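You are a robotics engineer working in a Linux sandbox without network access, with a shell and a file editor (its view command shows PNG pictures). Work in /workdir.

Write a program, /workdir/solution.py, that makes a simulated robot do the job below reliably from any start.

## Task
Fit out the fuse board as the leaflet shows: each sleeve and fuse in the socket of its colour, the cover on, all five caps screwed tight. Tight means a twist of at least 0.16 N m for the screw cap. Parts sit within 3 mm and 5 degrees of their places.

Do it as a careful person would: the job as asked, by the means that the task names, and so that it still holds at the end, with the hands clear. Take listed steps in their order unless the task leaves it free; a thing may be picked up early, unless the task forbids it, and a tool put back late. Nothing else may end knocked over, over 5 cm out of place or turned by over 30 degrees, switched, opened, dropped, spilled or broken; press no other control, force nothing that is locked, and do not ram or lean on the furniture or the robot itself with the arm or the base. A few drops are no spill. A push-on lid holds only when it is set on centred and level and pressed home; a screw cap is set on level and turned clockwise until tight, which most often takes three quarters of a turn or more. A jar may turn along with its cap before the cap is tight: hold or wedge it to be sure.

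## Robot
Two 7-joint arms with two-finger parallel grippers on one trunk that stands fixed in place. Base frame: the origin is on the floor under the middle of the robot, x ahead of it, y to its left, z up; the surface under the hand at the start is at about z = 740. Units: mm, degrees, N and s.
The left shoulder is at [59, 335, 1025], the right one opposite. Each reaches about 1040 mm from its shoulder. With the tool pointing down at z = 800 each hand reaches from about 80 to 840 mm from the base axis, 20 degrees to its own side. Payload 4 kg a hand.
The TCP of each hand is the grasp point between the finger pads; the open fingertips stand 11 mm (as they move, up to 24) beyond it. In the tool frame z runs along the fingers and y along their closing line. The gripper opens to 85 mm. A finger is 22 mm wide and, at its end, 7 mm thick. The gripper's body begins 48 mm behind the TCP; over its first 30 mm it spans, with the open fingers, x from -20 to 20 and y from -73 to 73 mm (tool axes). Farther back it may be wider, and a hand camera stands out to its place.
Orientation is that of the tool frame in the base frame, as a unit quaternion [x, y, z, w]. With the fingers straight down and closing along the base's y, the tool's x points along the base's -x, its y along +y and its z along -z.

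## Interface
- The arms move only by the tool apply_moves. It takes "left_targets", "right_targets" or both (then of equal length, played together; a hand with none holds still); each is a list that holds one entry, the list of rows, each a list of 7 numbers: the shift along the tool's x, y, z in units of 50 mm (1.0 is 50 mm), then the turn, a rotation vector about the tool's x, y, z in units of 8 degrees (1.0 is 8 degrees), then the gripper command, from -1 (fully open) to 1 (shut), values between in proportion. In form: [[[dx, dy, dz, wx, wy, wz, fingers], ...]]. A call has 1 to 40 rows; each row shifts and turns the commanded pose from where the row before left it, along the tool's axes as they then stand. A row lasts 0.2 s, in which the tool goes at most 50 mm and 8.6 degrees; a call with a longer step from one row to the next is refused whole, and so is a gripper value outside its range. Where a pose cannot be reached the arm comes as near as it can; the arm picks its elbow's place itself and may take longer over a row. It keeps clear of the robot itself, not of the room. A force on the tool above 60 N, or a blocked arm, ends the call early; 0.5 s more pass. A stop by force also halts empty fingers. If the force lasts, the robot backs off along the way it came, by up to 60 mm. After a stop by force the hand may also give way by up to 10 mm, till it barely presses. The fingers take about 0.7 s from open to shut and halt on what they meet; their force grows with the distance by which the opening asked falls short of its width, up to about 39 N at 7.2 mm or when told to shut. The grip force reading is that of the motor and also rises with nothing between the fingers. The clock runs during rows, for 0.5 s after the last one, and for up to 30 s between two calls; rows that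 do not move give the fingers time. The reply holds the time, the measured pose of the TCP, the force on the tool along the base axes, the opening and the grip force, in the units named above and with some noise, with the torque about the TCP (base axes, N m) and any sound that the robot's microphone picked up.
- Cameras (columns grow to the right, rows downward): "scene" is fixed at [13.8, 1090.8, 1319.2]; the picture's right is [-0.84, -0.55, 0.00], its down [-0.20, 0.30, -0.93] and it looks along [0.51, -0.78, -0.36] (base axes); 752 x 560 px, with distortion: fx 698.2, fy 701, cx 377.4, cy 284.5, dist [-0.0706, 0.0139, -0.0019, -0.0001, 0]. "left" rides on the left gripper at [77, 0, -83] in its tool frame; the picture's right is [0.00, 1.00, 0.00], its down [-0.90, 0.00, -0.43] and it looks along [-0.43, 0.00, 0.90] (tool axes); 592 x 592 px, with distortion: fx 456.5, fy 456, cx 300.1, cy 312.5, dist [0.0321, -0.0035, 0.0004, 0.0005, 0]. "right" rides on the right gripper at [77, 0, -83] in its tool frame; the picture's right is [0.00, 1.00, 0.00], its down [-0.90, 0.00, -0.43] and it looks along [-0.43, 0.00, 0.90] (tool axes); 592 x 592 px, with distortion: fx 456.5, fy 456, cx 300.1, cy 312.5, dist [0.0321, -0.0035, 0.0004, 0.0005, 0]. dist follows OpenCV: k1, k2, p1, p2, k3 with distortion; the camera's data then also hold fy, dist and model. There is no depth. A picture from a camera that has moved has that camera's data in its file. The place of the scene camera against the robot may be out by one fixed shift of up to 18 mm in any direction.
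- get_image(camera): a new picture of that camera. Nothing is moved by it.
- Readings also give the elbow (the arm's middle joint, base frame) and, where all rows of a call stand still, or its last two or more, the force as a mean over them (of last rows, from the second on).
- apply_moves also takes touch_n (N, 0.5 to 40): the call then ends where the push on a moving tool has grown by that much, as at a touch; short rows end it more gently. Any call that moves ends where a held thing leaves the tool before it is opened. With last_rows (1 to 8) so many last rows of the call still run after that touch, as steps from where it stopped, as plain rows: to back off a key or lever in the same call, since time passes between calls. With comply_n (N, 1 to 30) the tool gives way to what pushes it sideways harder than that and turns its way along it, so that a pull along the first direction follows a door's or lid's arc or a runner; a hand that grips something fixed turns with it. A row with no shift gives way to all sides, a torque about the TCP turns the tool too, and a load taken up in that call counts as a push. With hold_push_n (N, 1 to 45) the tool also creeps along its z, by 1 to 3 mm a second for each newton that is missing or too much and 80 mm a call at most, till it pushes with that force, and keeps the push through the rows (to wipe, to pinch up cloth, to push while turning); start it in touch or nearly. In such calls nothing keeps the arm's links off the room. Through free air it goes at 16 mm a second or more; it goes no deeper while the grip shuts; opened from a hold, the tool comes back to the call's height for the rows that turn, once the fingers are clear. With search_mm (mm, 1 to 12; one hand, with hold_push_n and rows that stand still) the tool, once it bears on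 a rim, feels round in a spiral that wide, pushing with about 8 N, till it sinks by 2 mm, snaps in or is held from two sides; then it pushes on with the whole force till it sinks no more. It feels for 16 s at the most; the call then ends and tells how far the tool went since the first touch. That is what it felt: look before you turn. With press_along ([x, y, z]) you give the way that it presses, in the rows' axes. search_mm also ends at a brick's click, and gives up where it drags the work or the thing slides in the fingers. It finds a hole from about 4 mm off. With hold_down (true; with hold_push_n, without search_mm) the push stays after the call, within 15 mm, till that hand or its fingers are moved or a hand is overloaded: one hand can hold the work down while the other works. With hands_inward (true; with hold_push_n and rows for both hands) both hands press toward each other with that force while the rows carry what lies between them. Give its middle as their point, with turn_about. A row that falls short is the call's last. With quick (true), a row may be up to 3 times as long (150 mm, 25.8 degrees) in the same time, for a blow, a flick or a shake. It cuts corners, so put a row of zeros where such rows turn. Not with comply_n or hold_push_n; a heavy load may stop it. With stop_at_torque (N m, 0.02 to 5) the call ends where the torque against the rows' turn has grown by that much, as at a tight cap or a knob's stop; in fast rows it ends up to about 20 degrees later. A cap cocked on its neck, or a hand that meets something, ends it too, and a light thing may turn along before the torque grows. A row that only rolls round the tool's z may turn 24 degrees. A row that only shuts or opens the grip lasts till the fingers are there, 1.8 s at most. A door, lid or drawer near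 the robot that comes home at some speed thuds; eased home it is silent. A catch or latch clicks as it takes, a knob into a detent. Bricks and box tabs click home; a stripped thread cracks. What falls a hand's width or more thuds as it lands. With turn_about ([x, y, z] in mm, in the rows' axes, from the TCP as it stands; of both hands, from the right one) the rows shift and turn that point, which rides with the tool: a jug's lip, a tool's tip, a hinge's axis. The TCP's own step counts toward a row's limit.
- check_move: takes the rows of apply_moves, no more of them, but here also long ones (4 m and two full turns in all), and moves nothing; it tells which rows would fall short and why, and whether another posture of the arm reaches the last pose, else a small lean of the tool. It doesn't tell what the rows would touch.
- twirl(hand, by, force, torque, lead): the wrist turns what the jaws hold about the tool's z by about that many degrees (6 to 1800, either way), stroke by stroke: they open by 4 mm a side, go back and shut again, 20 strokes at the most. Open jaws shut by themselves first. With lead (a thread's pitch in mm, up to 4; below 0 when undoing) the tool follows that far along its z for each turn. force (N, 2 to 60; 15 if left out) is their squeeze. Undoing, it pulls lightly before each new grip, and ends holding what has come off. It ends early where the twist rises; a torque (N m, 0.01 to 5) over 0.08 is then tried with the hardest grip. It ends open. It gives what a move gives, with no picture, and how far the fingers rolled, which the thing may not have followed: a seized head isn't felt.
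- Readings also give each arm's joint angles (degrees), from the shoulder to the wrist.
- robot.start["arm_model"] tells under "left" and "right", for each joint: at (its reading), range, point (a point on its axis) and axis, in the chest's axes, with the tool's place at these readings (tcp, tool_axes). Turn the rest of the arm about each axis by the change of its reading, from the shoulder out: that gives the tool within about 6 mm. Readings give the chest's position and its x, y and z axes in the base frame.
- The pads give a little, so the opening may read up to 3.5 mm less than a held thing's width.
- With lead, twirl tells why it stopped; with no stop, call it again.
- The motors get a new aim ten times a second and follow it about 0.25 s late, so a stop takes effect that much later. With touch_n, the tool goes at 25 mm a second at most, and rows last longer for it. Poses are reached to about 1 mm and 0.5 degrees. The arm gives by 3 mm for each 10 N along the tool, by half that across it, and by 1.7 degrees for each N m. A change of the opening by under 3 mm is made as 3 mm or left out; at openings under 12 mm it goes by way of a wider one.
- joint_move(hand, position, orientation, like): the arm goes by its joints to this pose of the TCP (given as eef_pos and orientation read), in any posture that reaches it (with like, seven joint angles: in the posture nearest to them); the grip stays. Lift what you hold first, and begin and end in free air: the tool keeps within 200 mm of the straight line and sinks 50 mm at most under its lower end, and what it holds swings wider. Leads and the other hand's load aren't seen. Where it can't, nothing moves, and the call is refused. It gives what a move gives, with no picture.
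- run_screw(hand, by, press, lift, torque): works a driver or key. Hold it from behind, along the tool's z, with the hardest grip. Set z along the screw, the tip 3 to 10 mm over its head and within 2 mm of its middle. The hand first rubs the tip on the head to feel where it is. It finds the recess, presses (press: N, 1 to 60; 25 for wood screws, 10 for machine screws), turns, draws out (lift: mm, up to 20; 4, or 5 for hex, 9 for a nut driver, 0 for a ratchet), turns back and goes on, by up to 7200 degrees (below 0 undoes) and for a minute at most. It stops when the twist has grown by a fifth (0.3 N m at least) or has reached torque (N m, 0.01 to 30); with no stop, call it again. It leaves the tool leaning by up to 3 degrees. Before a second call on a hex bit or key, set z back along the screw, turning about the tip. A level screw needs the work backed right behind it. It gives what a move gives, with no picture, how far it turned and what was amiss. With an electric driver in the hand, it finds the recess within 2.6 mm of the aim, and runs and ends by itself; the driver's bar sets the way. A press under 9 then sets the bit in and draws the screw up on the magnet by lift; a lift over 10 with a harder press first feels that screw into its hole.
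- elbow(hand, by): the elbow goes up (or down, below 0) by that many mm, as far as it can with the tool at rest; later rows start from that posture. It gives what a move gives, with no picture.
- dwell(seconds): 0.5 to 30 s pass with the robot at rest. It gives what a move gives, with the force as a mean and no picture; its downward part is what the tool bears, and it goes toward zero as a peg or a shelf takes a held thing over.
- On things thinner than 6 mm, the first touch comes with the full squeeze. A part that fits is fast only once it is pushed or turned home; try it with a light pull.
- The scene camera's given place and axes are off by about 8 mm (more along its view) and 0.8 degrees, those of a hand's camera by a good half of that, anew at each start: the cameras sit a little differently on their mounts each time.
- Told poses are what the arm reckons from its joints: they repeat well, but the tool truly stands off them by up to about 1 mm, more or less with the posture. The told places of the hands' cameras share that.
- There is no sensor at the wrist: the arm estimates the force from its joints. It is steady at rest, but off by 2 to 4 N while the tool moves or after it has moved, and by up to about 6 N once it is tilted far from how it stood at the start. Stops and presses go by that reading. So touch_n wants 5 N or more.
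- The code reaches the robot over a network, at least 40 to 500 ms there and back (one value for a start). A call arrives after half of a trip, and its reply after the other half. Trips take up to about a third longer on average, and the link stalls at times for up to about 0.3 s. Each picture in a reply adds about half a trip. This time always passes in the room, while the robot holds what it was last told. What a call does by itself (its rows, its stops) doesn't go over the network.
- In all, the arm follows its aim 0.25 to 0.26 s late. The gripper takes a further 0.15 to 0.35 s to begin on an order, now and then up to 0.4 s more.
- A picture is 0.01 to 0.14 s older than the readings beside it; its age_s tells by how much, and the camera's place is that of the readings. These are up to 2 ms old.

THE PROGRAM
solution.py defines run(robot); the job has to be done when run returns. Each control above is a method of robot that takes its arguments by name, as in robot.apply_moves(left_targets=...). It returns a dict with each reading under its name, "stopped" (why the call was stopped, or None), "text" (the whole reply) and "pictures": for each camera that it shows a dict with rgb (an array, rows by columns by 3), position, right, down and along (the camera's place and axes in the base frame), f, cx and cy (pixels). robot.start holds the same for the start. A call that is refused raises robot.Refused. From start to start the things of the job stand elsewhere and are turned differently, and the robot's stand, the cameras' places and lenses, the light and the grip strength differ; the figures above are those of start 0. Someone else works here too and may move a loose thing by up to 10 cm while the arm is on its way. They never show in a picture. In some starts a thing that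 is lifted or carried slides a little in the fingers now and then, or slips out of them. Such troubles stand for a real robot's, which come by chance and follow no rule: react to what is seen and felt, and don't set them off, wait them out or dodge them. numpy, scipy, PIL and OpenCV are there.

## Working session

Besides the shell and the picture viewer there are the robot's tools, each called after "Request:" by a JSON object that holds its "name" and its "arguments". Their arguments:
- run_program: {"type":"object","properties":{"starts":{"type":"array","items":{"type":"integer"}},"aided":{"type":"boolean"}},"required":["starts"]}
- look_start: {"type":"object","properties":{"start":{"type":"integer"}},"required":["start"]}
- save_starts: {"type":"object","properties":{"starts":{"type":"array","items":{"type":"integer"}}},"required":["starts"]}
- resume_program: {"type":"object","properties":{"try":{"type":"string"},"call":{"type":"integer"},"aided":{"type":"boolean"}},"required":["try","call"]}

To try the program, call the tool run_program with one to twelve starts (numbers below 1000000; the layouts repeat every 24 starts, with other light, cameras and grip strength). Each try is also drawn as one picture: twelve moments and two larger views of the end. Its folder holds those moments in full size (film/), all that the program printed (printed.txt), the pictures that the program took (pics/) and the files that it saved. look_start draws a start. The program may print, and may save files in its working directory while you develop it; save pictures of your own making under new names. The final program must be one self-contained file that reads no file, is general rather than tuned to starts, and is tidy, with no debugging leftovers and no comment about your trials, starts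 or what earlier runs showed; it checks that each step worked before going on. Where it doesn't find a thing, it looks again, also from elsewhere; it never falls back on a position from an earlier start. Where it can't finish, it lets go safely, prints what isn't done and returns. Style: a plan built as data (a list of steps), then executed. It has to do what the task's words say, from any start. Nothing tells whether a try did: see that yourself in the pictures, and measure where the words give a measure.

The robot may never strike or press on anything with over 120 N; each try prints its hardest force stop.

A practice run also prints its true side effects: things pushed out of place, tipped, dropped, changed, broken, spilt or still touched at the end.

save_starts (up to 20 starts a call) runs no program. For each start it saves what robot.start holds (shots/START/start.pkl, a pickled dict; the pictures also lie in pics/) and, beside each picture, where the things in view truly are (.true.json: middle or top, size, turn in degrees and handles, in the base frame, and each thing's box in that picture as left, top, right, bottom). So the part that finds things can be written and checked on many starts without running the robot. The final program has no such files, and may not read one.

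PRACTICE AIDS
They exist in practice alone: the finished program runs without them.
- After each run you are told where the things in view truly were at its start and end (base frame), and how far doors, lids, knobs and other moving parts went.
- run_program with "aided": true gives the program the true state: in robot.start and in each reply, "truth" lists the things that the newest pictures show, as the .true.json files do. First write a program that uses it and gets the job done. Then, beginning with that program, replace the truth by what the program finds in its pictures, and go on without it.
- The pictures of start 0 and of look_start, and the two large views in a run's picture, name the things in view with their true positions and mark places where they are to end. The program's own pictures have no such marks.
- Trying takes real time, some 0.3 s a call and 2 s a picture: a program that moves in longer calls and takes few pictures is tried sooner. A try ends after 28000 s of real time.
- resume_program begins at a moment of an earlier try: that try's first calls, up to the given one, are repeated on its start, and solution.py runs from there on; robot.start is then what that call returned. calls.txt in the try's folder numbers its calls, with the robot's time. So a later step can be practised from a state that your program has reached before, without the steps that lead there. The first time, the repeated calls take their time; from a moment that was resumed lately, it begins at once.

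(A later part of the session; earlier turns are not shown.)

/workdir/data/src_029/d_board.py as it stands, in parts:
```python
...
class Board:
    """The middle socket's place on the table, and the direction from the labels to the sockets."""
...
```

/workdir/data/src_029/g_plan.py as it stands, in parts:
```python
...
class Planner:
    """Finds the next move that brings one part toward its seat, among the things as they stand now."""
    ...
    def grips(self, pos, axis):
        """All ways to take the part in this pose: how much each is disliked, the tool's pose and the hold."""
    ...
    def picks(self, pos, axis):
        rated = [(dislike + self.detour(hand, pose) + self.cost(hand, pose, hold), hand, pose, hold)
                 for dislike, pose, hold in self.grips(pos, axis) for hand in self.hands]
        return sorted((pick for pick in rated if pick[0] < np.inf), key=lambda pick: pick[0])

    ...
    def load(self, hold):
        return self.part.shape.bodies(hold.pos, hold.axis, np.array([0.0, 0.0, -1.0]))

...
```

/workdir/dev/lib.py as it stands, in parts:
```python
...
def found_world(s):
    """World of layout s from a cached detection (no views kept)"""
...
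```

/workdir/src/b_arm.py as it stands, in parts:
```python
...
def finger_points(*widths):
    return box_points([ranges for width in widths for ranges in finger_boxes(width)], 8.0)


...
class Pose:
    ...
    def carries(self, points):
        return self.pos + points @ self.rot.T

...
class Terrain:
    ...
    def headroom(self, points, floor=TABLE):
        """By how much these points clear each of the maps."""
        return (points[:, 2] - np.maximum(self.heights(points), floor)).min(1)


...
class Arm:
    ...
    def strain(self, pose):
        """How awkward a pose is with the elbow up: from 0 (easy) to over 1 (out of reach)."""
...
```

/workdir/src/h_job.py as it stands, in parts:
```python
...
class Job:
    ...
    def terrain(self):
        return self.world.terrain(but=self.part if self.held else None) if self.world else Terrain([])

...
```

Request:
{"name": "run_program", "arguments": {"starts": [97,98,99,101,102,103,104], "aided": true}}

```text
start 97: the program ran to its end; ended at 703 s after 287 calls; force stops 0; side effects: none; picture: runs/030_start97/film.png
truly, at the start (base frame, mm): fuse cover middle [690.0, 50.0, 752.0], turned -90.0 degrees; green gauge sleeve middle [547.0, 597.0, 749.0], turned 26.0 degrees; six amp fuse middle [766.0, 356.0, 765.0], turned -60.0 degrees; red gauge sleeve middle [558.0, 454.0, 749.0], turned -174.0 degrees; ten amp fuse middle [635.0, 344.0, 765.0], turned -142.0 degrees; grey gauge sleeve middle [606.0, 293.0, 749.0], turned 36.0 degrees; sixteen amp fuse middle [733.0, 602.0, 765.0], turned -161.0 degrees; blue gauge sleeve middle [460.0, 385.0, 749.0], turned 78.0 degrees; twenty amp fuse middle [444.0, 299.0, 765.0], turned -38.0 degrees; yellow gauge sleeve middle [636.0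, 460.0, 749.0], turned 73.0 degrees; twenty-five amp fuse middle [503.0, 399.0, 765.0], turned -125.0 degrees; screw cap middle [628.0, -180.0, 757.0], turned 150.0 degrees; screw cap middle [824.0, -161.0, 757.0], turned 129.0 degrees; screw cap middle [422.0, -198.0, 757.0], turned -146.0 degrees; screw cap middle [486.0, -203.0, 757.0], turned -49.0 degrees; screw cap middle [785.0, -14.0, 757.0], turned 28.0 degrees
truly, at the end (base frame, mm): fuse cover middle [672.0, 58.0, 758.0], turned -85.0 degrees; green gauge sleeve middle [597.0, 190.0, 766.0], turned 30.0 degrees; six amp fuse middle [766.0, 356.0, 765.0], turned -60.0 degrees; red gauge sleeve middle [597.0, 131.0, 766.0], turned -179.0 degrees; ten amp fuse middle [635.0, 344.0, 765.0], turned -142.0 degrees; grey gauge sleeve middle [598.0, 70.0, 766.0], turned 37.0 degrees; sixteen amp fuse middle [733.0, 602.0, 765.0], turned -161.0 degrees; blue gauge sleeve middle [597.0, 10.0, 766.0], turned 70.0 degrees; twenty amp fuse middle [444.0, 299.0, 765.0], turned -38.0 degrees; yellow gauge sleeve middle [598.0, -49.0, 766.0], turned 72.0 degrees; twenty-five amp fuse middle [503.0, 399.0, 765.0], turned -125.0 degrees; screw cap middle [430.0, -101.0, 765.0], turned -155.0 degrees; screw cap middle [469.0, -299.0, 765.0], turned -45.0 degrees; screw cap middle [422.0, -198.0, 757.0], turned -146.0 degrees; screw cap middle [486.0, -203.0, 757.0], turned -49.0 degrees; screw cap middle [509.0, -20.0, 764.0], turned -92.0 degrees
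Trying again: the left arm did not get there: stopped in row 5 (left hand): the held thing left the tool; the commanded pose is now the measured one.
Trying again: the left arm did not get there: stopped in row 5 (left hand): the held thing left the tool; the commanded pose is now the measured one.
Trying again: the cover cannot be reached.
Trying again: the cover cannot be reached.
Trying again: the cover cannot be reached.
Trying again: the cover cannot be reached.
Trying again: the cover cannot be reached.
Stopped: the cover cannot be reached.
Not done: seat cover, seat green fuse, seat red fuse, seat grey fuse, seat blue fuse, seat yellow fuse, seat green cap, tighten green cap, seat red cap, tighten red cap, seat grey cap, tighten grey cap, seat blue cap, tighten blue cap, seat yellow cap, tighten yellow cap.

start 98: the program ran to its end; ended at 1726 s after 557 calls; force stops 0; side effects: none; picture: runs/030_start98/film.png
truly, at the start (base frame, mm): fuse cover middle [388.0, -154.0, 752.0], turned 97.0 degrees; green gauge sleeve middle [655.0, 327.0, 749.0], turned 24.0 degrees; six amp fuse middle [603.0, 341.0, 765.0], turned 91.0 degrees; red gauge sleeve middle [787.0, 23.0, 749.0], turned -5.0 degrees; ten amp fuse middle [632.0, 180.0, 765.0], turned 3.0 degrees; grey gauge sleeve middle [553.0, 251.0, 749.0], turned -20.0 degrees; sixteen amp fuse middle [708.0, -136.0, 765.0], turned 50.0 degrees; blue gauge sleeve middle [569.0, 142.0, 749.0], turned 136.0 degrees; twenty amp fuse middle [808.0, 177.0, 765.0], turned -175.0 degrees; yellow gauge sleeve middle [590.0, 451.0, 749.0], turned -132.0 degrees; twenty-five amp fuse middle [794.0, 339.0, 750.0], turned 88.0 degrees; screw cap middle [763.0, -251.0, 757.0], turned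 26.0 degrees; screw cap middle [725.0, -443.0, 757.0], turned -41.0 degrees; screw cap middle [783.0, -338.0, 757.0], turned 141.0 degrees; screw cap middle [514.0, -332.0, 757.0], turned -44.0 degrees; screw cap middle [733.0, -76.0, 757.0], turned -72.0 degrees
truly, at the end (base frame, mm): fuse cover middle [598.0, -80.0, 762.0], turned 90.0 degrees; sixteen amp fuse middle [599.0, -80.0, 786.0], turned 50.0 degrees; twenty amp fuse middle [598.0, -140.0, 786.0], turned -175.0 degrees; yellow gauge sleeve middle [598.0, -200.0, 766.0], turned -135.0 degrees; screw cap middle [598.0, -20.0, 792.0], turned 16.0 degrees; screw cap middle [598.0, -200.0, 792.0], turned 13.0 degrees; screw cap middle [598.0, -140.0, 792.0], turned 104.0 degrees; screw cap middle [598.0, -80.0, 792.0], turned 0.0 degrees; screw cap middle [598.0, 40.0, 792.0], turned -13.0 degrees
The fuse board is fitted out.

start 99: the program ran to its end; ended at 1496 s after 490 calls; force stops 0; side effects: none; picture: runs/030_start99/film.png
truly, at the start (base frame, mm): fuse cover middle [707.0, -92.0, 752.0], turned -91.0 degrees; green gauge sleeve middle [777.0, 158.0, 749.0], turned -48.0 degrees; six amp fuse middle [463.0, 129.0, 765.0], turned -124.0 degrees; red gauge sleeve middle [430.0, -37.0, 749.0], turned 132.0 degrees; ten amp fuse middle [382.0, 75.0, 765.0], turned -114.0 degrees; grey gauge sleeve middle [846.0, 279.0, 749.0], turned 116.0 degrees; sixteen amp fuse middle [512.0, 378.0, 765.0], turned -165.0 degrees; blue gauge sleeve middle [408.0, 254.0, 749.0], turned 147.0 degrees; twenty amp fuse middle [832.0, 230.0, 765.0], turned 90.0 degrees; yellow gauge sleeve middle [704.0, 456.0, 749.0], turned 157.0 degrees; twenty-five amp fuse middle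 [603.0, 168.0, 765.0], turned 32.0 degrees; screw cap middle [862.0, -488.0, 757.0], turned -105.0 degrees; screw cap middle [607.0, -355.0, 757.0], turned -151.0 degrees; screw cap middle [839.0, -415.0, 757.0], turned -51.0 degrees; screw cap middle [431.0, -222.0, 757.0], turned 97.0 degrees; screw cap middle [697.0, -511.0, 757.0], turned -149.0 degrees
truly, at the end (base frame, mm): fuse cover middle [599.0, -80.0, 762.0], turned -90.0 degrees; six amp fuse middle [598.0, 40.0, 786.0], turned -123.0 degrees; ten amp fuse middle [598.0, -19.0, 786.0], turned -113.0 degrees; sixteen amp fuse middle [598.0, -80.0, 786.0], turned 120.0 degrees; blue gauge sleeve middle [598.0, -140.0, 766.0], turned 143.0 degrees; yellow gauge sleeve middle [598.0, -200.0, 766.0], turned 160.0 degrees; twenty-five amp fuse middle [599.0, -200.0, 786.0], turned 33.0 degrees; screw cap middle [598.0, -140.0, 792.0], turned -40.0 degrees; screw cap middle [598.0, -20.0, 792.0], turned 1.0 degrees; screw cap middle [598.0, -80.0, 792.0], turned -13.0 degrees; screw cap middle [598.0, 40.0, 792.0], turned -103.0 degrees; screw cap middle [598.0, -200.0, 792.0], turned 61.0 degrees
The fuse board is fitted out.

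start 101: the program ran to its end; ended at 1319 s after 386 calls; force stops 0; side effects: none; picture: runs/030_start101/film.png
truly, at the start (base frame, mm): fuse cover middle [700.0, -100.0, 752.0], turned -86.0 degrees; green gauge sleeve middle [635.0, 174.0, 749.0], turned 149.0 degrees; six amp fuse middle [582.0, 189.0, 765.0], turned 70.0 degrees; red gauge sleeve middle [820.0, 243.0, 749.0], turned -87.0 degrees; ten amp fuse middle [650.0, 363.0, 765.0], turned 98.0 degrees; grey gauge sleeve middle [418.0, -26.0, 749.0], turned -72.0 degrees; sixteen amp fuse middle [776.0, 64.0, 765.0], turned 72.0 degrees; blue gauge sleeve middle [445.0, 160.0, 749.0], turned -168.0 degrees; twenty amp fuse middle [767.0, -200.0, 765.0], turned 44.0 degrees; yellow gauge sleeve middle [485.0, 229.0, 749.0], turned -21.0 degrees; twenty-five amp fuse middle [491.0, 181.0, 765.0], turned 85.0 degrees; screw cap middle [597.0, -356.0, 757.0], turned -65.0 degrees; screw cap middle [483.0, -228.0, 757.0], turned 82.0 degrees; screw cap middle [450.0, -311.0, 757.0], turned -31.0 degrees; screw cap middle [436.0, -116.0, 757.0], turned 39.0 degrees; screw cap middle [567.0, -448.0, 757.0], turned 0.0 degrees
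truly, at the end (base frame, mm): fuse cover middle [598.0, -79.0, 762.0], turned -90.0 degrees; six amp fuse middle [598.0, 41.0, 786.0], turned 70.0 degrees; red gauge sleeve middle [598.0, -20.0, 766.0], turned -37.0 degrees; grey gauge sleeve middle [598.0, -80.0, 766.0], turned -72.0 degrees; sixteen amp fuse middle [598.0, -80.0, 786.0], turned 72.0 degrees; blue gauge sleeve middle [598.0, -140.0, 766.0], turned -171.0 degrees; twenty amp fuse middle [598.0, -140.0, 786.0], turned 44.0 degrees; screw cap middle [598.0, -140.0, 792.0], turned 1.0 degrees; screw cap middle [598.0, -20.0, 792.0], turned -106.0 degrees; screw cap middle [598.0, -80.0, 792.0], turned 61.0 degrees; screw cap middle [598.0, 40.0, 792.0], turned -105.0 degrees; screw cap middle [598.0, -200.0, 792.0], turned 76.0 degrees
The fuse board is fitted out.

start 102: the program ran to its end; ended at 1455 s after 426 calls; force stops 0; side effects: none; picture: runs/030_start102/film.png
truly, at the start (base frame, mm): fuse cover middle [710.0, 22.0, 752.0], turned -91.0 degrees; green gauge sleeve middle [926.0, 284.0, 749.0], turned 77.0 degrees; six amp fuse middle [455.0, 132.0, 765.0], turned -129.0 degrees; red gauge sleeve middle [637.0, 437.0, 749.0], turned 28.0 degrees; ten amp fuse middle [766.0, 253.0, 765.0], turned 113.0 degrees; grey gauge sleeve middle [774.0, 4.0, 749.0], turned 159.0 degrees; sixteen amp fuse middle [549.0, 295.0, 765.0], turned -100.0 degrees; blue gauge sleeve middle [599.0, 301.0, 749.0], turned -66.0 degrees; twenty amp fuse middle [627.0, 371.0, 765.0], turned -131.0 degrees; yellow gauge sleeve middle [769.0, 354.0, 749.0], turned 101.0 degrees; twenty-five amp fuse middle [645.0, 263.0, 765.0], turned 40.0 degrees; screw cap middle [442.0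, -164.0, 757.0], turned 59.0 degrees; screw cap middle [701.0, -191.0, 757.0], turned 137.0 degrees; screw cap middle [574.0, -422.0, 757.0], turned 1.0 degrees; screw cap middle [479.0, -239.0, 757.0], turned 101.0 degrees; screw cap middle [601.0, -271.0, 757.0], turned -138.0 degrees
truly, at the end (base frame, mm): fuse cover middle [598.0, 20.0, 762.0], turned -90.0 degrees; six amp fuse middle [598.0, 140.0, 786.0], turned -129.0 degrees; ten amp fuse middle [598.0, 80.0, 786.0], turned 113.0 degrees; sixteen amp fuse middle [598.0, 20.0, 786.0], turned -100.0 degrees; blue gauge sleeve middle [598.0, -40.0, 766.0], turned -71.0 degrees; twenty amp fuse middle [598.0, -40.0, 786.0], turned -131.0 degrees; yellow gauge sleeve middle [599.0, -100.0, 766.0], turned 106.0 degrees; twenty-five amp fuse middle [598.0, -100.0, 786.0], turned 39.0 degrees; screw cap middle [598.0, 140.0, 792.0], turned 2.0 degrees; screw cap middle [598.0, 80.0, 792.0], turned -31.0 degrees; screw cap middle [598.0, -100.0, 792.0], turned 61.0 degrees; screw cap middle [598.0, 20.0, 792.0], turned -104.0 degrees; screw cap middle [598.0, -40.0, 792.0], turned 0.0 degrees; fuse holder middle [710.0, 335.0, 751.0], turned -90.0 degrees
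The fuse board is fitted out.

start 103: the program ran to its end; ended at 1424 s after 457 calls; force stops 0; side effects: none; picture: runs/030_start103/film.png
truly, at the start (base frame, mm): fuse cover middle [776.0, 93.0, 752.0], turned 83.0 degrees; green gauge sleeve middle [499.0, 148.0, 749.0], turned -100.0 degrees; six amp fuse middle [410.0, 341.0, 765.0], turned 122.0 degrees; red gauge sleeve middle [824.0, 393.0, 749.0], turned 167.0 degrees; ten amp fuse middle [474.0, 354.0, 765.0], turned 116.0 degrees; grey gauge sleeve middle [781.0, 515.0, 749.0], turned -164.0 degrees; sixteen amp fuse middle [624.0, 368.0, 765.0], turned 62.0 degrees; blue gauge sleeve middle [556.0, 512.0, 749.0], turned -153.0 degrees; twenty amp fuse middle [608.0, 465.0, 765.0], turned 4.0 degrees; yellow gauge sleeve middle [508.0, 470.0, 749.0], turned -161.0 degrees; twenty-five amp fuse middle [680.0, 107.0, 765.0], turned -70.0 degrees; screw cap middle [458.0, -44.0, 757.0], turned 14.0 degrees; screw cap middle [469.0, 58.0, 757.0], turned -165.0 degrees; screw cap middle [476.0, -154.0, 757.0], turned -87.0 degrees; screw cap middle [593.0, -158.0, 757.0], turned 126.0 degrees; screw cap middle [697.0, -130.0, 757.0], turned -46.0 degrees
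truly, at the end (base frame, mm): fuse cover middle [597.0, 120.0, 762.0], turned 90.0 degrees; twenty amp fuse middle [598.0, 61.0, 786.0], turned 5.0 degrees; yellow gauge sleeve middle [598.0, 0.0, 766.0], turned -160.0 degrees; screw cap middle [598.0, 180.0, 792.0], turned 60.0 degrees; screw cap middle [598.0, 240.0, 792.0], turned -61.0 degrees; screw cap middle [598.0, 60.0, 792.0], turned 3.0 degrees; screw cap middle [598.0, 0.0, 792.0], turned 46.0 degrees; screw cap middle [598.0, 120.0, 792.0], turned -12.0 degrees; fuse holder middle [710.0, 435.0, 751.0], turned -90.0 degrees
Trying again: the fingers did not get a proper hold of the sleeve.
The fuse board is fitted out.

start 104: the program ran to its end; ended at 1344 s after 435 calls; force stops 0; side effects: none; picture: runs/030_start104/film.png
truly, at the start (base frame, mm): fuse cover middle [764.0, 85.0, 752.0], turned -75.0 degrees; green gauge sleeve middle [507.0, 475.0, 749.0], turned 86.0 degrees; six amp fuse middle [468.0, 233.0, 765.0], turned -25.0 degrees; red gauge sleeve middle [683.0, 498.0, 749.0], turned -167.0 degrees; ten amp fuse middle [656.0, 339.0, 765.0], turned 37.0 degrees; grey gauge sleeve middle [576.0, 316.0, 749.0], turned -36.0 degrees; sixteen amp fuse middle [502.0, 178.0, 765.0], turned 161.0 degrees; blue gauge sleeve middle [927.0, 391.0, 749.0], turned -9.0 degrees; twenty amp fuse middle [837.0, 329.0, 765.0], turned 34.0 degrees; yellow gauge sleeve middle [412.0, 232.0, 749.0], turned -160.0 degrees; twenty-five amp fuse middle [909.0, 456.0, 765.0], turned 1.0 degrees; screw cap middle [516.0, 27.0, 757.0], turned -180.0 degrees; screw cap middle [612.0, -321.0, 757.0], turned -87.0 degrees; screw cap middle [759.0, -160.0, 757.0], turned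 -7.0 degrees; screw cap middle [622.0, -228.0, 757.0], turned -54.0 degrees; screw cap middle [623.0, -151.0, 757.0], turned -79.0 degrees
truly, at the end (base frame, mm): fuse cover middle [649.0, 71.0, 762.0], turned -90.0 degrees; sixteen amp fuse middle [648.0, 70.0, 786.0], turned 161.0 degrees; twenty amp fuse middle [647.0, 10.0, 786.0], turned 34.0 degrees; yellow gauge sleeve middle [648.0, -51.0, 766.0], turned -159.0 degrees; twenty-five amp fuse middle [648.0, -51.0, 786.0], turned 1.0 degrees; screw cap middle [648.0, 190.0, 792.0], turned 30.0 degrees; screw cap middle [648.0, -50.0, 792.0], turned 59.0 degrees; screw cap middle [648.0, 70.0, 792.0], turned -12.0 degrees; screw cap middle [648.0, 10.0, 792.0], turned -5.0 degrees; screw cap middle [648.0, 130.0, 792.0], turned 14.0 degrees; fuse holder middle [760.0, 385.0, 751.0], turned -90.0 degrees
The fuse board is fitted out.
```

```bash
cd /workdir; export OMP_NUM_THREADS=1 OPENBLAS_NUM_THREADS=1; python dev/an.py 030 150 14; sed -n '22,70p' runs/030_start97/log.txt | cut -c1-190
```

```text
== 030_start101 takes 17 stages 1 surveys 1 rolls 870 860 871 872 880 |  386  1319 cpu 67 real 635 mem 290 DONE
== 030_start102 takes 18 stages 2 surveys 1 rolls 886 910! 21 872 730! 157 871 |  426  1455 cpu 70 real 692 mem 293 DONE
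   ( 271   665 take  cap r [ 441.3 -164.   757. ] yaw 104 tilt -35 open 47 w 34.5 hold [-6.7  0.  17. ] lag [ 0.4 )
 273   671   held SLID d [ 1.3 -0.  -2.7] ang 1.1  was err [ 0.3 -0.2 -0.3] tilt 0
   ( 369  1154 take  cap r [ 601.1 -270.5  757. ] yaw -93 tilt -25 open 47 w 34.5 hold [-7.4 -0.  15.6] lag [0.4 0)
 390  1271   height 3.0  err [-0.2  0.3 -2. ] tilt 0
== 030_start103 takes 19 stages 3 surveys 2 rolls 872 872 872 883 860 |  457  1424 cpu 80 real 711 mem 286 DONE
   (  51   145 take green sleeve l [499.5 147.6 749.5] yaw 0 tilt 0 open 34 w 21.6 hold [ 0.4 -0.  28.3] lag [ 0.4)
  68   180 >>> Trying again: the fingers did not get a proper hold of the sleeve.
  72   187   LOST red sleeve [824.3 393.4 749.5]
  98   236   found red sleeve [787.5 463.4 749.5] [0. 0. 1.]
== 030_start104 takes 18 stages 2 surveys 1 rolls 867 900! 2 870 890! 17 890! 1 |  435  1344 cpu 62 real 635 mem 287 DONE
   ( 117   272 take blue sleeve l [430.1 -20.  749.5] yaw 0 tilt 0 open 34 w 20.8 hold [-0.7  0.  27.6] lag [-0.7 )
 119   274   held  d [0. 0. 0.] ang 0.0 same was err [ 0.8 -0.7  2. ] tilt 2
== 030_start97 takes 12 stages 5 surveys 3 rolls  |  287   703 cpu 93 real 432 mem 291 NOT DONE
   ( 136   334 take  cover l [689.9  51.  752. ] yaw 270 tilt 12 open 67 w 54.0 hold [30.1 -0.  22.3] lag [ 0.2 -0)
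 137   336   STOP apply_moves stopped in row 5 (left hand): the held thing left the tool; the commanded pose is now the measured one
 137   336 >>> Trying again: the left arm did not get there: stopped in row 5 (left hand): the held thing left the tool; the commanded pose is now the
 142   343   height None  err [-74.   12.6   4.2] tilt 8
 167   392   found  cover [674.2  57.5 752. ] [-0.1  1.   0. ]
   ( 190   449 take  cap l [ 628.  -178.9  757. ] yaw -165 tilt -25 open 47 w 34.4 hold [-7.2  0.  15.7] lag [ 0. )
 201   478   MOVED  cap [430.   0. 757.] [428.9 -12.4 757. ]
   ( 221   521 take  cap l [429.4 -12.3 757. ] yaw 0 tilt -25 open 47 w 33.2 hold [-7.6  0.  15.1] lag [-0.1 -0.4 )
 222   523   STOP apply_moves stopped in row 5 (left hand): the held thing left the tool; the commanded pose is now the measured one
 222   523 >>> Trying again: the left arm did not get there: stopped in row 5 (left hand): the held thing left the tool; the commanded pose is now the
 251   576 survey; lost: [' cap']
   ( 275   642 take  cap r [430.   0. 765.] yaw 0 tilt 0 open 47 w 33.6 hold [ 0.3  0.  20.2] lag [ 0.2 -0.1  0. ])
 283   658 >>> Trying again: the cover cannot be reached.
 285   668 >>> Trying again: the cover cannot be reached.
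== 030_start98 takes 22 stages 6 surveys 3 rolls 860 860 910! 2 882 910! 1 |  557  1726 cpu 82 real 811 mem 292 DONE
   ( 259   636 take yellow fuse l [793.8 339.6 750.5] yaw -3 tilt 25 open 34 w 20.4 hold [-10.5   0.   17.6] lag [)
 261   641   held SLID d [-1.1 -0.   3.1] ang 4.7  was err [-0.6 -0.4  1.2] tilt 88
   ( 294   716 take  cap r [732.7 -75.2 757. ] yaw -27 tilt 25 open 47 w 34.0 hold [-6.6 -0.   8.4] lag [0.7 0.3 0)
 305   744   LOST  cap [430.   0. 757.]
 332   799   found  cap [430.3   4.8 757. ] [ 1. -0.  0.]
   ( 367   965 take  cap r [ 763.1 -251.8  757. ] yaw 71 tilt 25 open 47 w 34.0 hold [-7.4 -0.   8.1] lag [-0.3 -0)
 379   995   LOST  cap [430.   0. 757.]
 404  1044   found  cap [431.4  -6.2 757. ] [ 1. -0.  0.]
   ( 504  1517 take  cap r [ 724.8 -443.   757. ] yaw 4 tilt 12 open 47 w 34.0 hold [-7.6 -0.  11. ] lag [ 0.3  0.)
 506  1522   held SLID d [ 0.5  0.  -1.8] ang 0.2  was err [ 0.1  0.3 -0.8] tilt 90
== 030_start99 takes 21 stages 5 surveys 1 rolls 860 900! 11 910! 21 910! 1 872 |  490  1496 cpu 81 real 751 mem 293 DONE
heights {'sleeve': '-1.5..1.0', 'cover': '-2.5..1.0', 'fuse': '-2.0..1.0', 'cap': '0.0..2.0', 'capT': '-0.5..2.0'}
lower off {'sleeve': '[-0.6 -1.  -2.5]..[ 1.   1.2 -0.8]', 'cover': '[-0.1 -0.4 -2.4]..[ 0.7  0.9 -2. ]', 'fuse': '[-0.4 -0.8 -3.3]..[ 1.   0.7 -2.6]', 'cap': '[-0.6 -0.6 -4.5]..[ 0.5  0.8 -1.7]'}
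 136   334 take  cover l [689.9  51.  752. ] yaw 270 tilt 12 open 67 w 54.0 hold [30.1 -0.  22.3] lag [ 0.2 -0.7  0.4] err [-0.1  1.   0. ] tilt 0
 137   336   STOP apply_moves stopped in row 5 (left hand): the held thing left the tool; the commanded pose is now the measured one
 137   336 >>> Trying again: the left arm did not get there: stopped in row 5 (left hand): the held thing left the tool; the commanded pose is now the measured one.
 139   339 let_go
 142   343   height None  err [-74.   12.6   4.2] tilt 8
 167   392   found  cover [674.2  57.5 752. ] [-0.1  1.   0. ]
 167   392 survey; lost: []
 175   417 take  cap l [785.2 -13.8 757. ] yaw 343 tilt 37 open 63 w 50.4 hold [ 0.1  0.  10.9] lag [ 0.6 -0.2 -0.7] err [0.2 0.2 0. ] tilt 90
 177   421   held  d [0. 0. 0.] ang 0.0 same was err [-0.3  0.5  0.1] tilt 91
 181   430   lower ok yaw -90 tilt 0 at [430.    0.1 769.9] off [-0.3 -0.1 -1.9] touch STAGE [1. 0. 0.]
 190   449 take  cap l [ 628.  -178.9  757. ] yaw -165 tilt -25 open 47 w 34.4 hold [-7.2  0.  15.7] lag [ 0.  -0.1 -0.1] err [-0.   1.1  0. ] tilt 90
 193   459   held  d [0. 0. 0.] ang 0.0 same was err [0.4 0.3 0.6] tilt 0
 197   468   lower ok yaw 30 tilt 65 at [420.3  94.4 780.2] off [-0.9  0.4 -1.5] touch STAGE [0. 0. 1.]
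 201   478   MOVED  cap [430.   0. 757.] [428.9 -12.4 757. ]
 206   491 take  cap l [428.3 100.2 765. ] yaw 0 tilt 0 open 47 w 34.4 hold [-0.2  0.  20.7] lag [-0.2 -0.1 -0.5] err [0.3 0.2 0. ] tilt 0
 208   495   held  d [0. 0. 0.] ang 0.0 same was err [0.4 1.  0.5] tilt 0
 212   504   lower ok yaw 0 tilt 0 at [ 430.2 -100.   787.7] off [-0.  -0.6 -1.7] touch STAGE [0. 0. 1.]
 221   521 take  cap l [429.4 -12.3 757. ] yaw 0 tilt -25 open 47 w 33.2 hold [-7.6  0.  15.1] lag [-0.1 -0.4  0.7] err [ 0.4 -0.3  0. ] tilt 90
 222   523   STOP apply_moves stopped in row 5 (left hand): the held thing left the tool; the commanded pose is now the measured one
 222   523 >>> Trying again: the left arm did not get there: stopped in row 5 (left hand): the held thing left the tool; the commanded pose is now the measured one.
 224   526 let_go
 251   576 survey; lost: [' cap']
 260   606 take  cap r [ 823.9 -161.5  757. ] yaw 354 tilt 50 open 47 w 34.4 hold [ 4.9 -0.  18. ] lag [-0.4  0.2  0. ] err [-0.1 -0.5  0. ] tilt 90
 262   611   held  d [0. 0. 0.] ang 0.0 same was err [-0.   0.2  0.9] tilt 0
 266   620   lower ok yaw 315 tilt -40 at [435.5  -5.5 783.9] off [-0.4 -0.2 -1.3] touch STAGE [0. 0. 1.]
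 275   642 take  cap r [430.   0. 765.] yaw 0 tilt 0 open 47 w 33.6 hold [ 0.3  0.  20.2] lag [ 0.2 -0.1  0. ] err [1. 1. 0.] tilt 0
 277   646   held  d [0. 0. 0.] ang 0.0 same was err [ 1.4 -0.2  0.3] tilt 0
 281   655   lower ok yaw 0 tilt -0 at [ 469.8 -300.   787.2] off [ 0.   0.4 -1.8] touch STAGE [0. 0. 1.]
 283   658 >>> Trying again: the cover cannot be reached.
 285   668 let_go
 285   668 >>> Trying again: the cover cannot be reached.
 285   668 let_go
 285   668 >>> Trying again: the cover cannot be reached.
 285   668 let_go
 285   668 >>> Trying again: the cover cannot be reached.
 285   668 let_go
 285   668 >>> Trying again: the cover cannot be reached.
 285   668 let_go
 285   668 Traceback Traceback (most recent call last):
  File "solution.py", line 1737, in _co2
    try: return _co(s,*a)
                ~~~^^^^^^
  File "solution.py", line 1608, in carry_out
    return getattr(self, action)(kind, colour)
           ~~~~~~~~~~~~~~~~~~~~~^^^^^^^^^^^^^^
  File "solution.py", line 1551, in seat
    move = self.choose(kind, colour, seat)
  File "solution.py", line 1677, in g
    r=f(s,*a,**k); after(s,r,b,*a); return r
```

View /workdir/runs/030_start97/film.png

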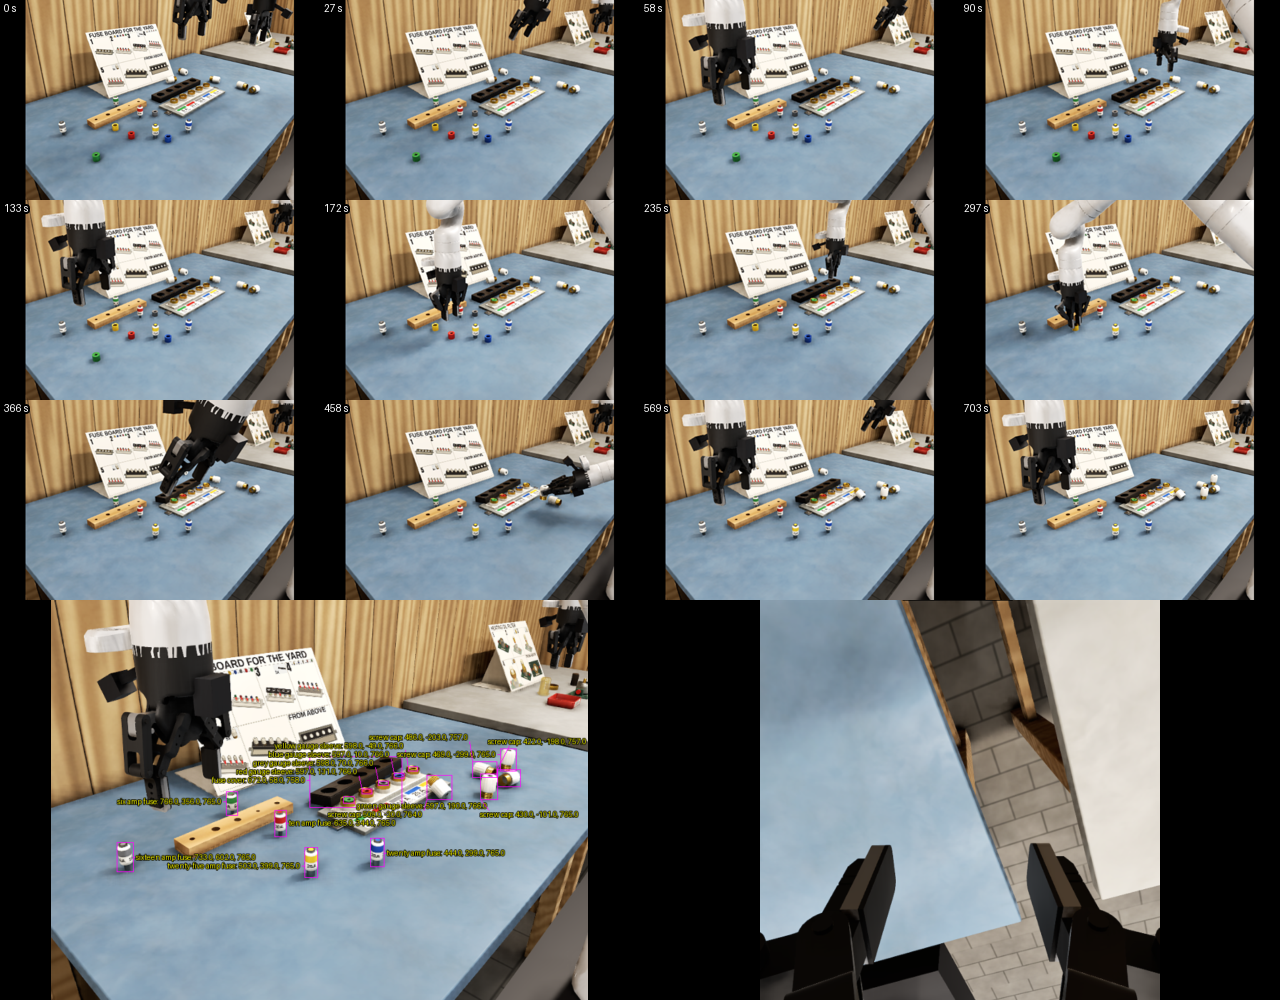

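```bash
cd /workdir; export OMP_NUM_THREADS=1 OPENBLAS_NUM_THREADS=1
ls runs/030_start97/pics/*.png | sed -n '44,200p' | xargs -n1 basename | tr '\n' ' '; cat dev/mont.py; cat > /tmp/q.py <<'E'
exec(open('/workdir/dev/lib.py').read())
W,hands=found_world(1); d=pickle.load(open(sorted(glob.glob('runs/030_start97/state*.pkl'))[-1],'rb')); W.board=Board(*d['board'])
for t,(p,a,ft) in zip(W.things,d['things']): t.pos,t.axis,t.fitted=p,a,ft
print(W.board,W.cover.pos,W.cover.axis)
for cl in (1.5,0,-1.5,-4):
    P=Planner(W,hands,W.cover,cl); print(cl,len(P.picks(W.cover.pos,W.cover.axis)))
for dis,pose,hold in P.grips(W.cover.pos,W.cover.axis):
    if pose.tilt in (0,12) and dis<.8 and pose.yaw<200: print(pose,hold.opening,P.terrain.headroom(pose.carries(finger_points(hold.width,hold.opening))),[round(h.arm.strain(pose),2) for h in hands])
E
python /tmp/q.py
```

```text
184_left.png 186_left.png 190_right.png 192_right.png 194_right.png 196_right.png 199_right.png 201_right.png 204_left.png 212_left.png 221_left.png 230_left.png 238_left.png 246_left.png 255_left.png 264_left.png 266_left.png 268_left.png 271_left.png 273_left.png 275_left.png 277_left.png 281_right.png 283_right.png 285_right.png 288_right.png 290_right.png 292_right.png 296_right.png 304_right.png 312_right.png 320_right.png import sys,cv2,numpy as np
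out=sys.argv[1]; cols=int(sys.argv[2]); sz=int(sys.argv[3]); fs=sys.argv[4:]
ims=[]
for f in fs:
    im=cv2.imread(f); h,w=im.shape[:2]; s=sz/max(h,w)
    im=cv2.resize(im,None,fx=s,fy=s,interpolation=cv2.INTER_AREA if s<1 else cv2.INTER_CUBIC)
    c=np.zeros((sz,sz,3),np.uint8); c[:im.shape[0],:im.shape[1]]=im[:sz,:sz]
    cv2.putText(c,f.split('/')[-1][:-4],(3,14),0,.5,(0,0,255),1); ims.append(c)
while len(ims)%cols: ims.append(ims[0]*0)
cv2.imwrite(out,np.vstack([np.hstack(ims[i:i+cols]) for i in range(0,len(ims),cols)]),[1,90])
Board(x=np.float64(598.0102760804382), y=np.float64(70.60794192350255), yaw=np.float64(0.017790128111283915)) [673.96  58.16 752.  ] [-0.09  1.    0.  ]
1.5 0
0 4
-1.5 24
-4 102
Pose(pos=array([673.96,  58.16, 768.22]), yaw=np.float64(95.16945867090202), tilt=0.0) 67.0 [ -2.2   -2.2  -10.84] [np.float64(0.58), 9.0]
Pose(pos=array([673.96,  58.16, 768.22]), yaw=np.float64(95.16945867090202), tilt=0.0) 61.0 [-2.2  -2.2  -2.97] [np.float64(0.58), 9.0]
Pose(pos=array([671.26,  88.04, 768.22]), yaw=np.float64(95.16945867090202), tilt=0.0) 67.0 [ -2.2   -2.2  -10.84] [np.float64(0.48), 9.0]
Pose(pos=array([671.26,  88.04, 768.22]), yaw=np.float64(95.16945867090202), tilt=0.0) 61.0 [-2.2  -2.97 -4.5 ] [np.float64(0.48), 9.0]
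Pose(pos=array([676.66,  28.29, 768.22]), yaw=np.float64(95.16945867090202), tilt=0.0) 67.0 [-2.2 -2.2 -2.2] [np.float64(0.7), np.float64(0.93)]
Pose(pos=array([674.26,  54.81, 767.86]), yaw=np.float64(95.16945867090202), tilt=12.0) 67.0 [-4.4 -4.4 -4.4] [np.float64(0.86), np.float64(0.8)]
Pose(pos=array([674.26,  54.81, 767.86]), yaw=np.float64(95.16945867090202), tilt=12.0) 61.0 [-4.4  -4.4  -4.67] [np.float64(0.86), np.float64(0.8)]
Pose(pos=array([671.56,  84.68, 767.86]), yaw=np.float64(95.16945867090202), tilt=12.0) 67.0 [ -4.4   -4.4  -12.57] [np.float64(0.73), np.float64(0.9)]
Pose(pos=array([671.56,  84.68, 767.86]), yaw=np.float64(95.16945867090202), tilt=12.0) 61.0 [-4.4  -4.4  -6.16] [np.float64(0.73), np.float64(0.9)]
Pose(pos=array([676.97,  24.93, 767.86]), yaw=np.float64(95.16945867090202), tilt=12.0) 67.0 [-2.87 -4.4  -4.4 ] [9.0, np.float64(0.71)]
```

```bash
cd /workdir; ls; ls src dev exp; wc -l src/*
```

```text
data
dev
exp
pics
runs
shots
solution.py
src
start0
view
dev:
an.py
b1.py
b2.py
b3.py
b4.py
b5.py
b6.py
b7.py
base0.py
build.py
c1.py
c2.py
cal0_right.npy
d1.py
d2.py
d3.py
d4.py
ed.py
f1.py
geo.py
h1.py
h2.py
h3.py
h4.py
h5.py
h6.py
i1.py
i2.py
i3.py
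lib.py
mont.py
p1.py
s1.py
s2.py
s3.py
sheet.py
sum1.py
t1.py

exp:
common.py
e1.py
e2.py
e3.py
e4.py
e5.py
e6.py
e7.py
log.py
r1.py

src:
a_base.py
b_arm.py
c_view.py
d_board.py
e_shapes.py
f_world.py
g_plan.py
h_job.py
   69 src/a_base.py
  341 src/b_arm.py
  178 src/c_view.py
  147 src/d_board.py
  275 src/e_shapes.py
  115 src/f_world.py
  177 src/g_plan.py
  332 src/h_job.py
 1634 total
```

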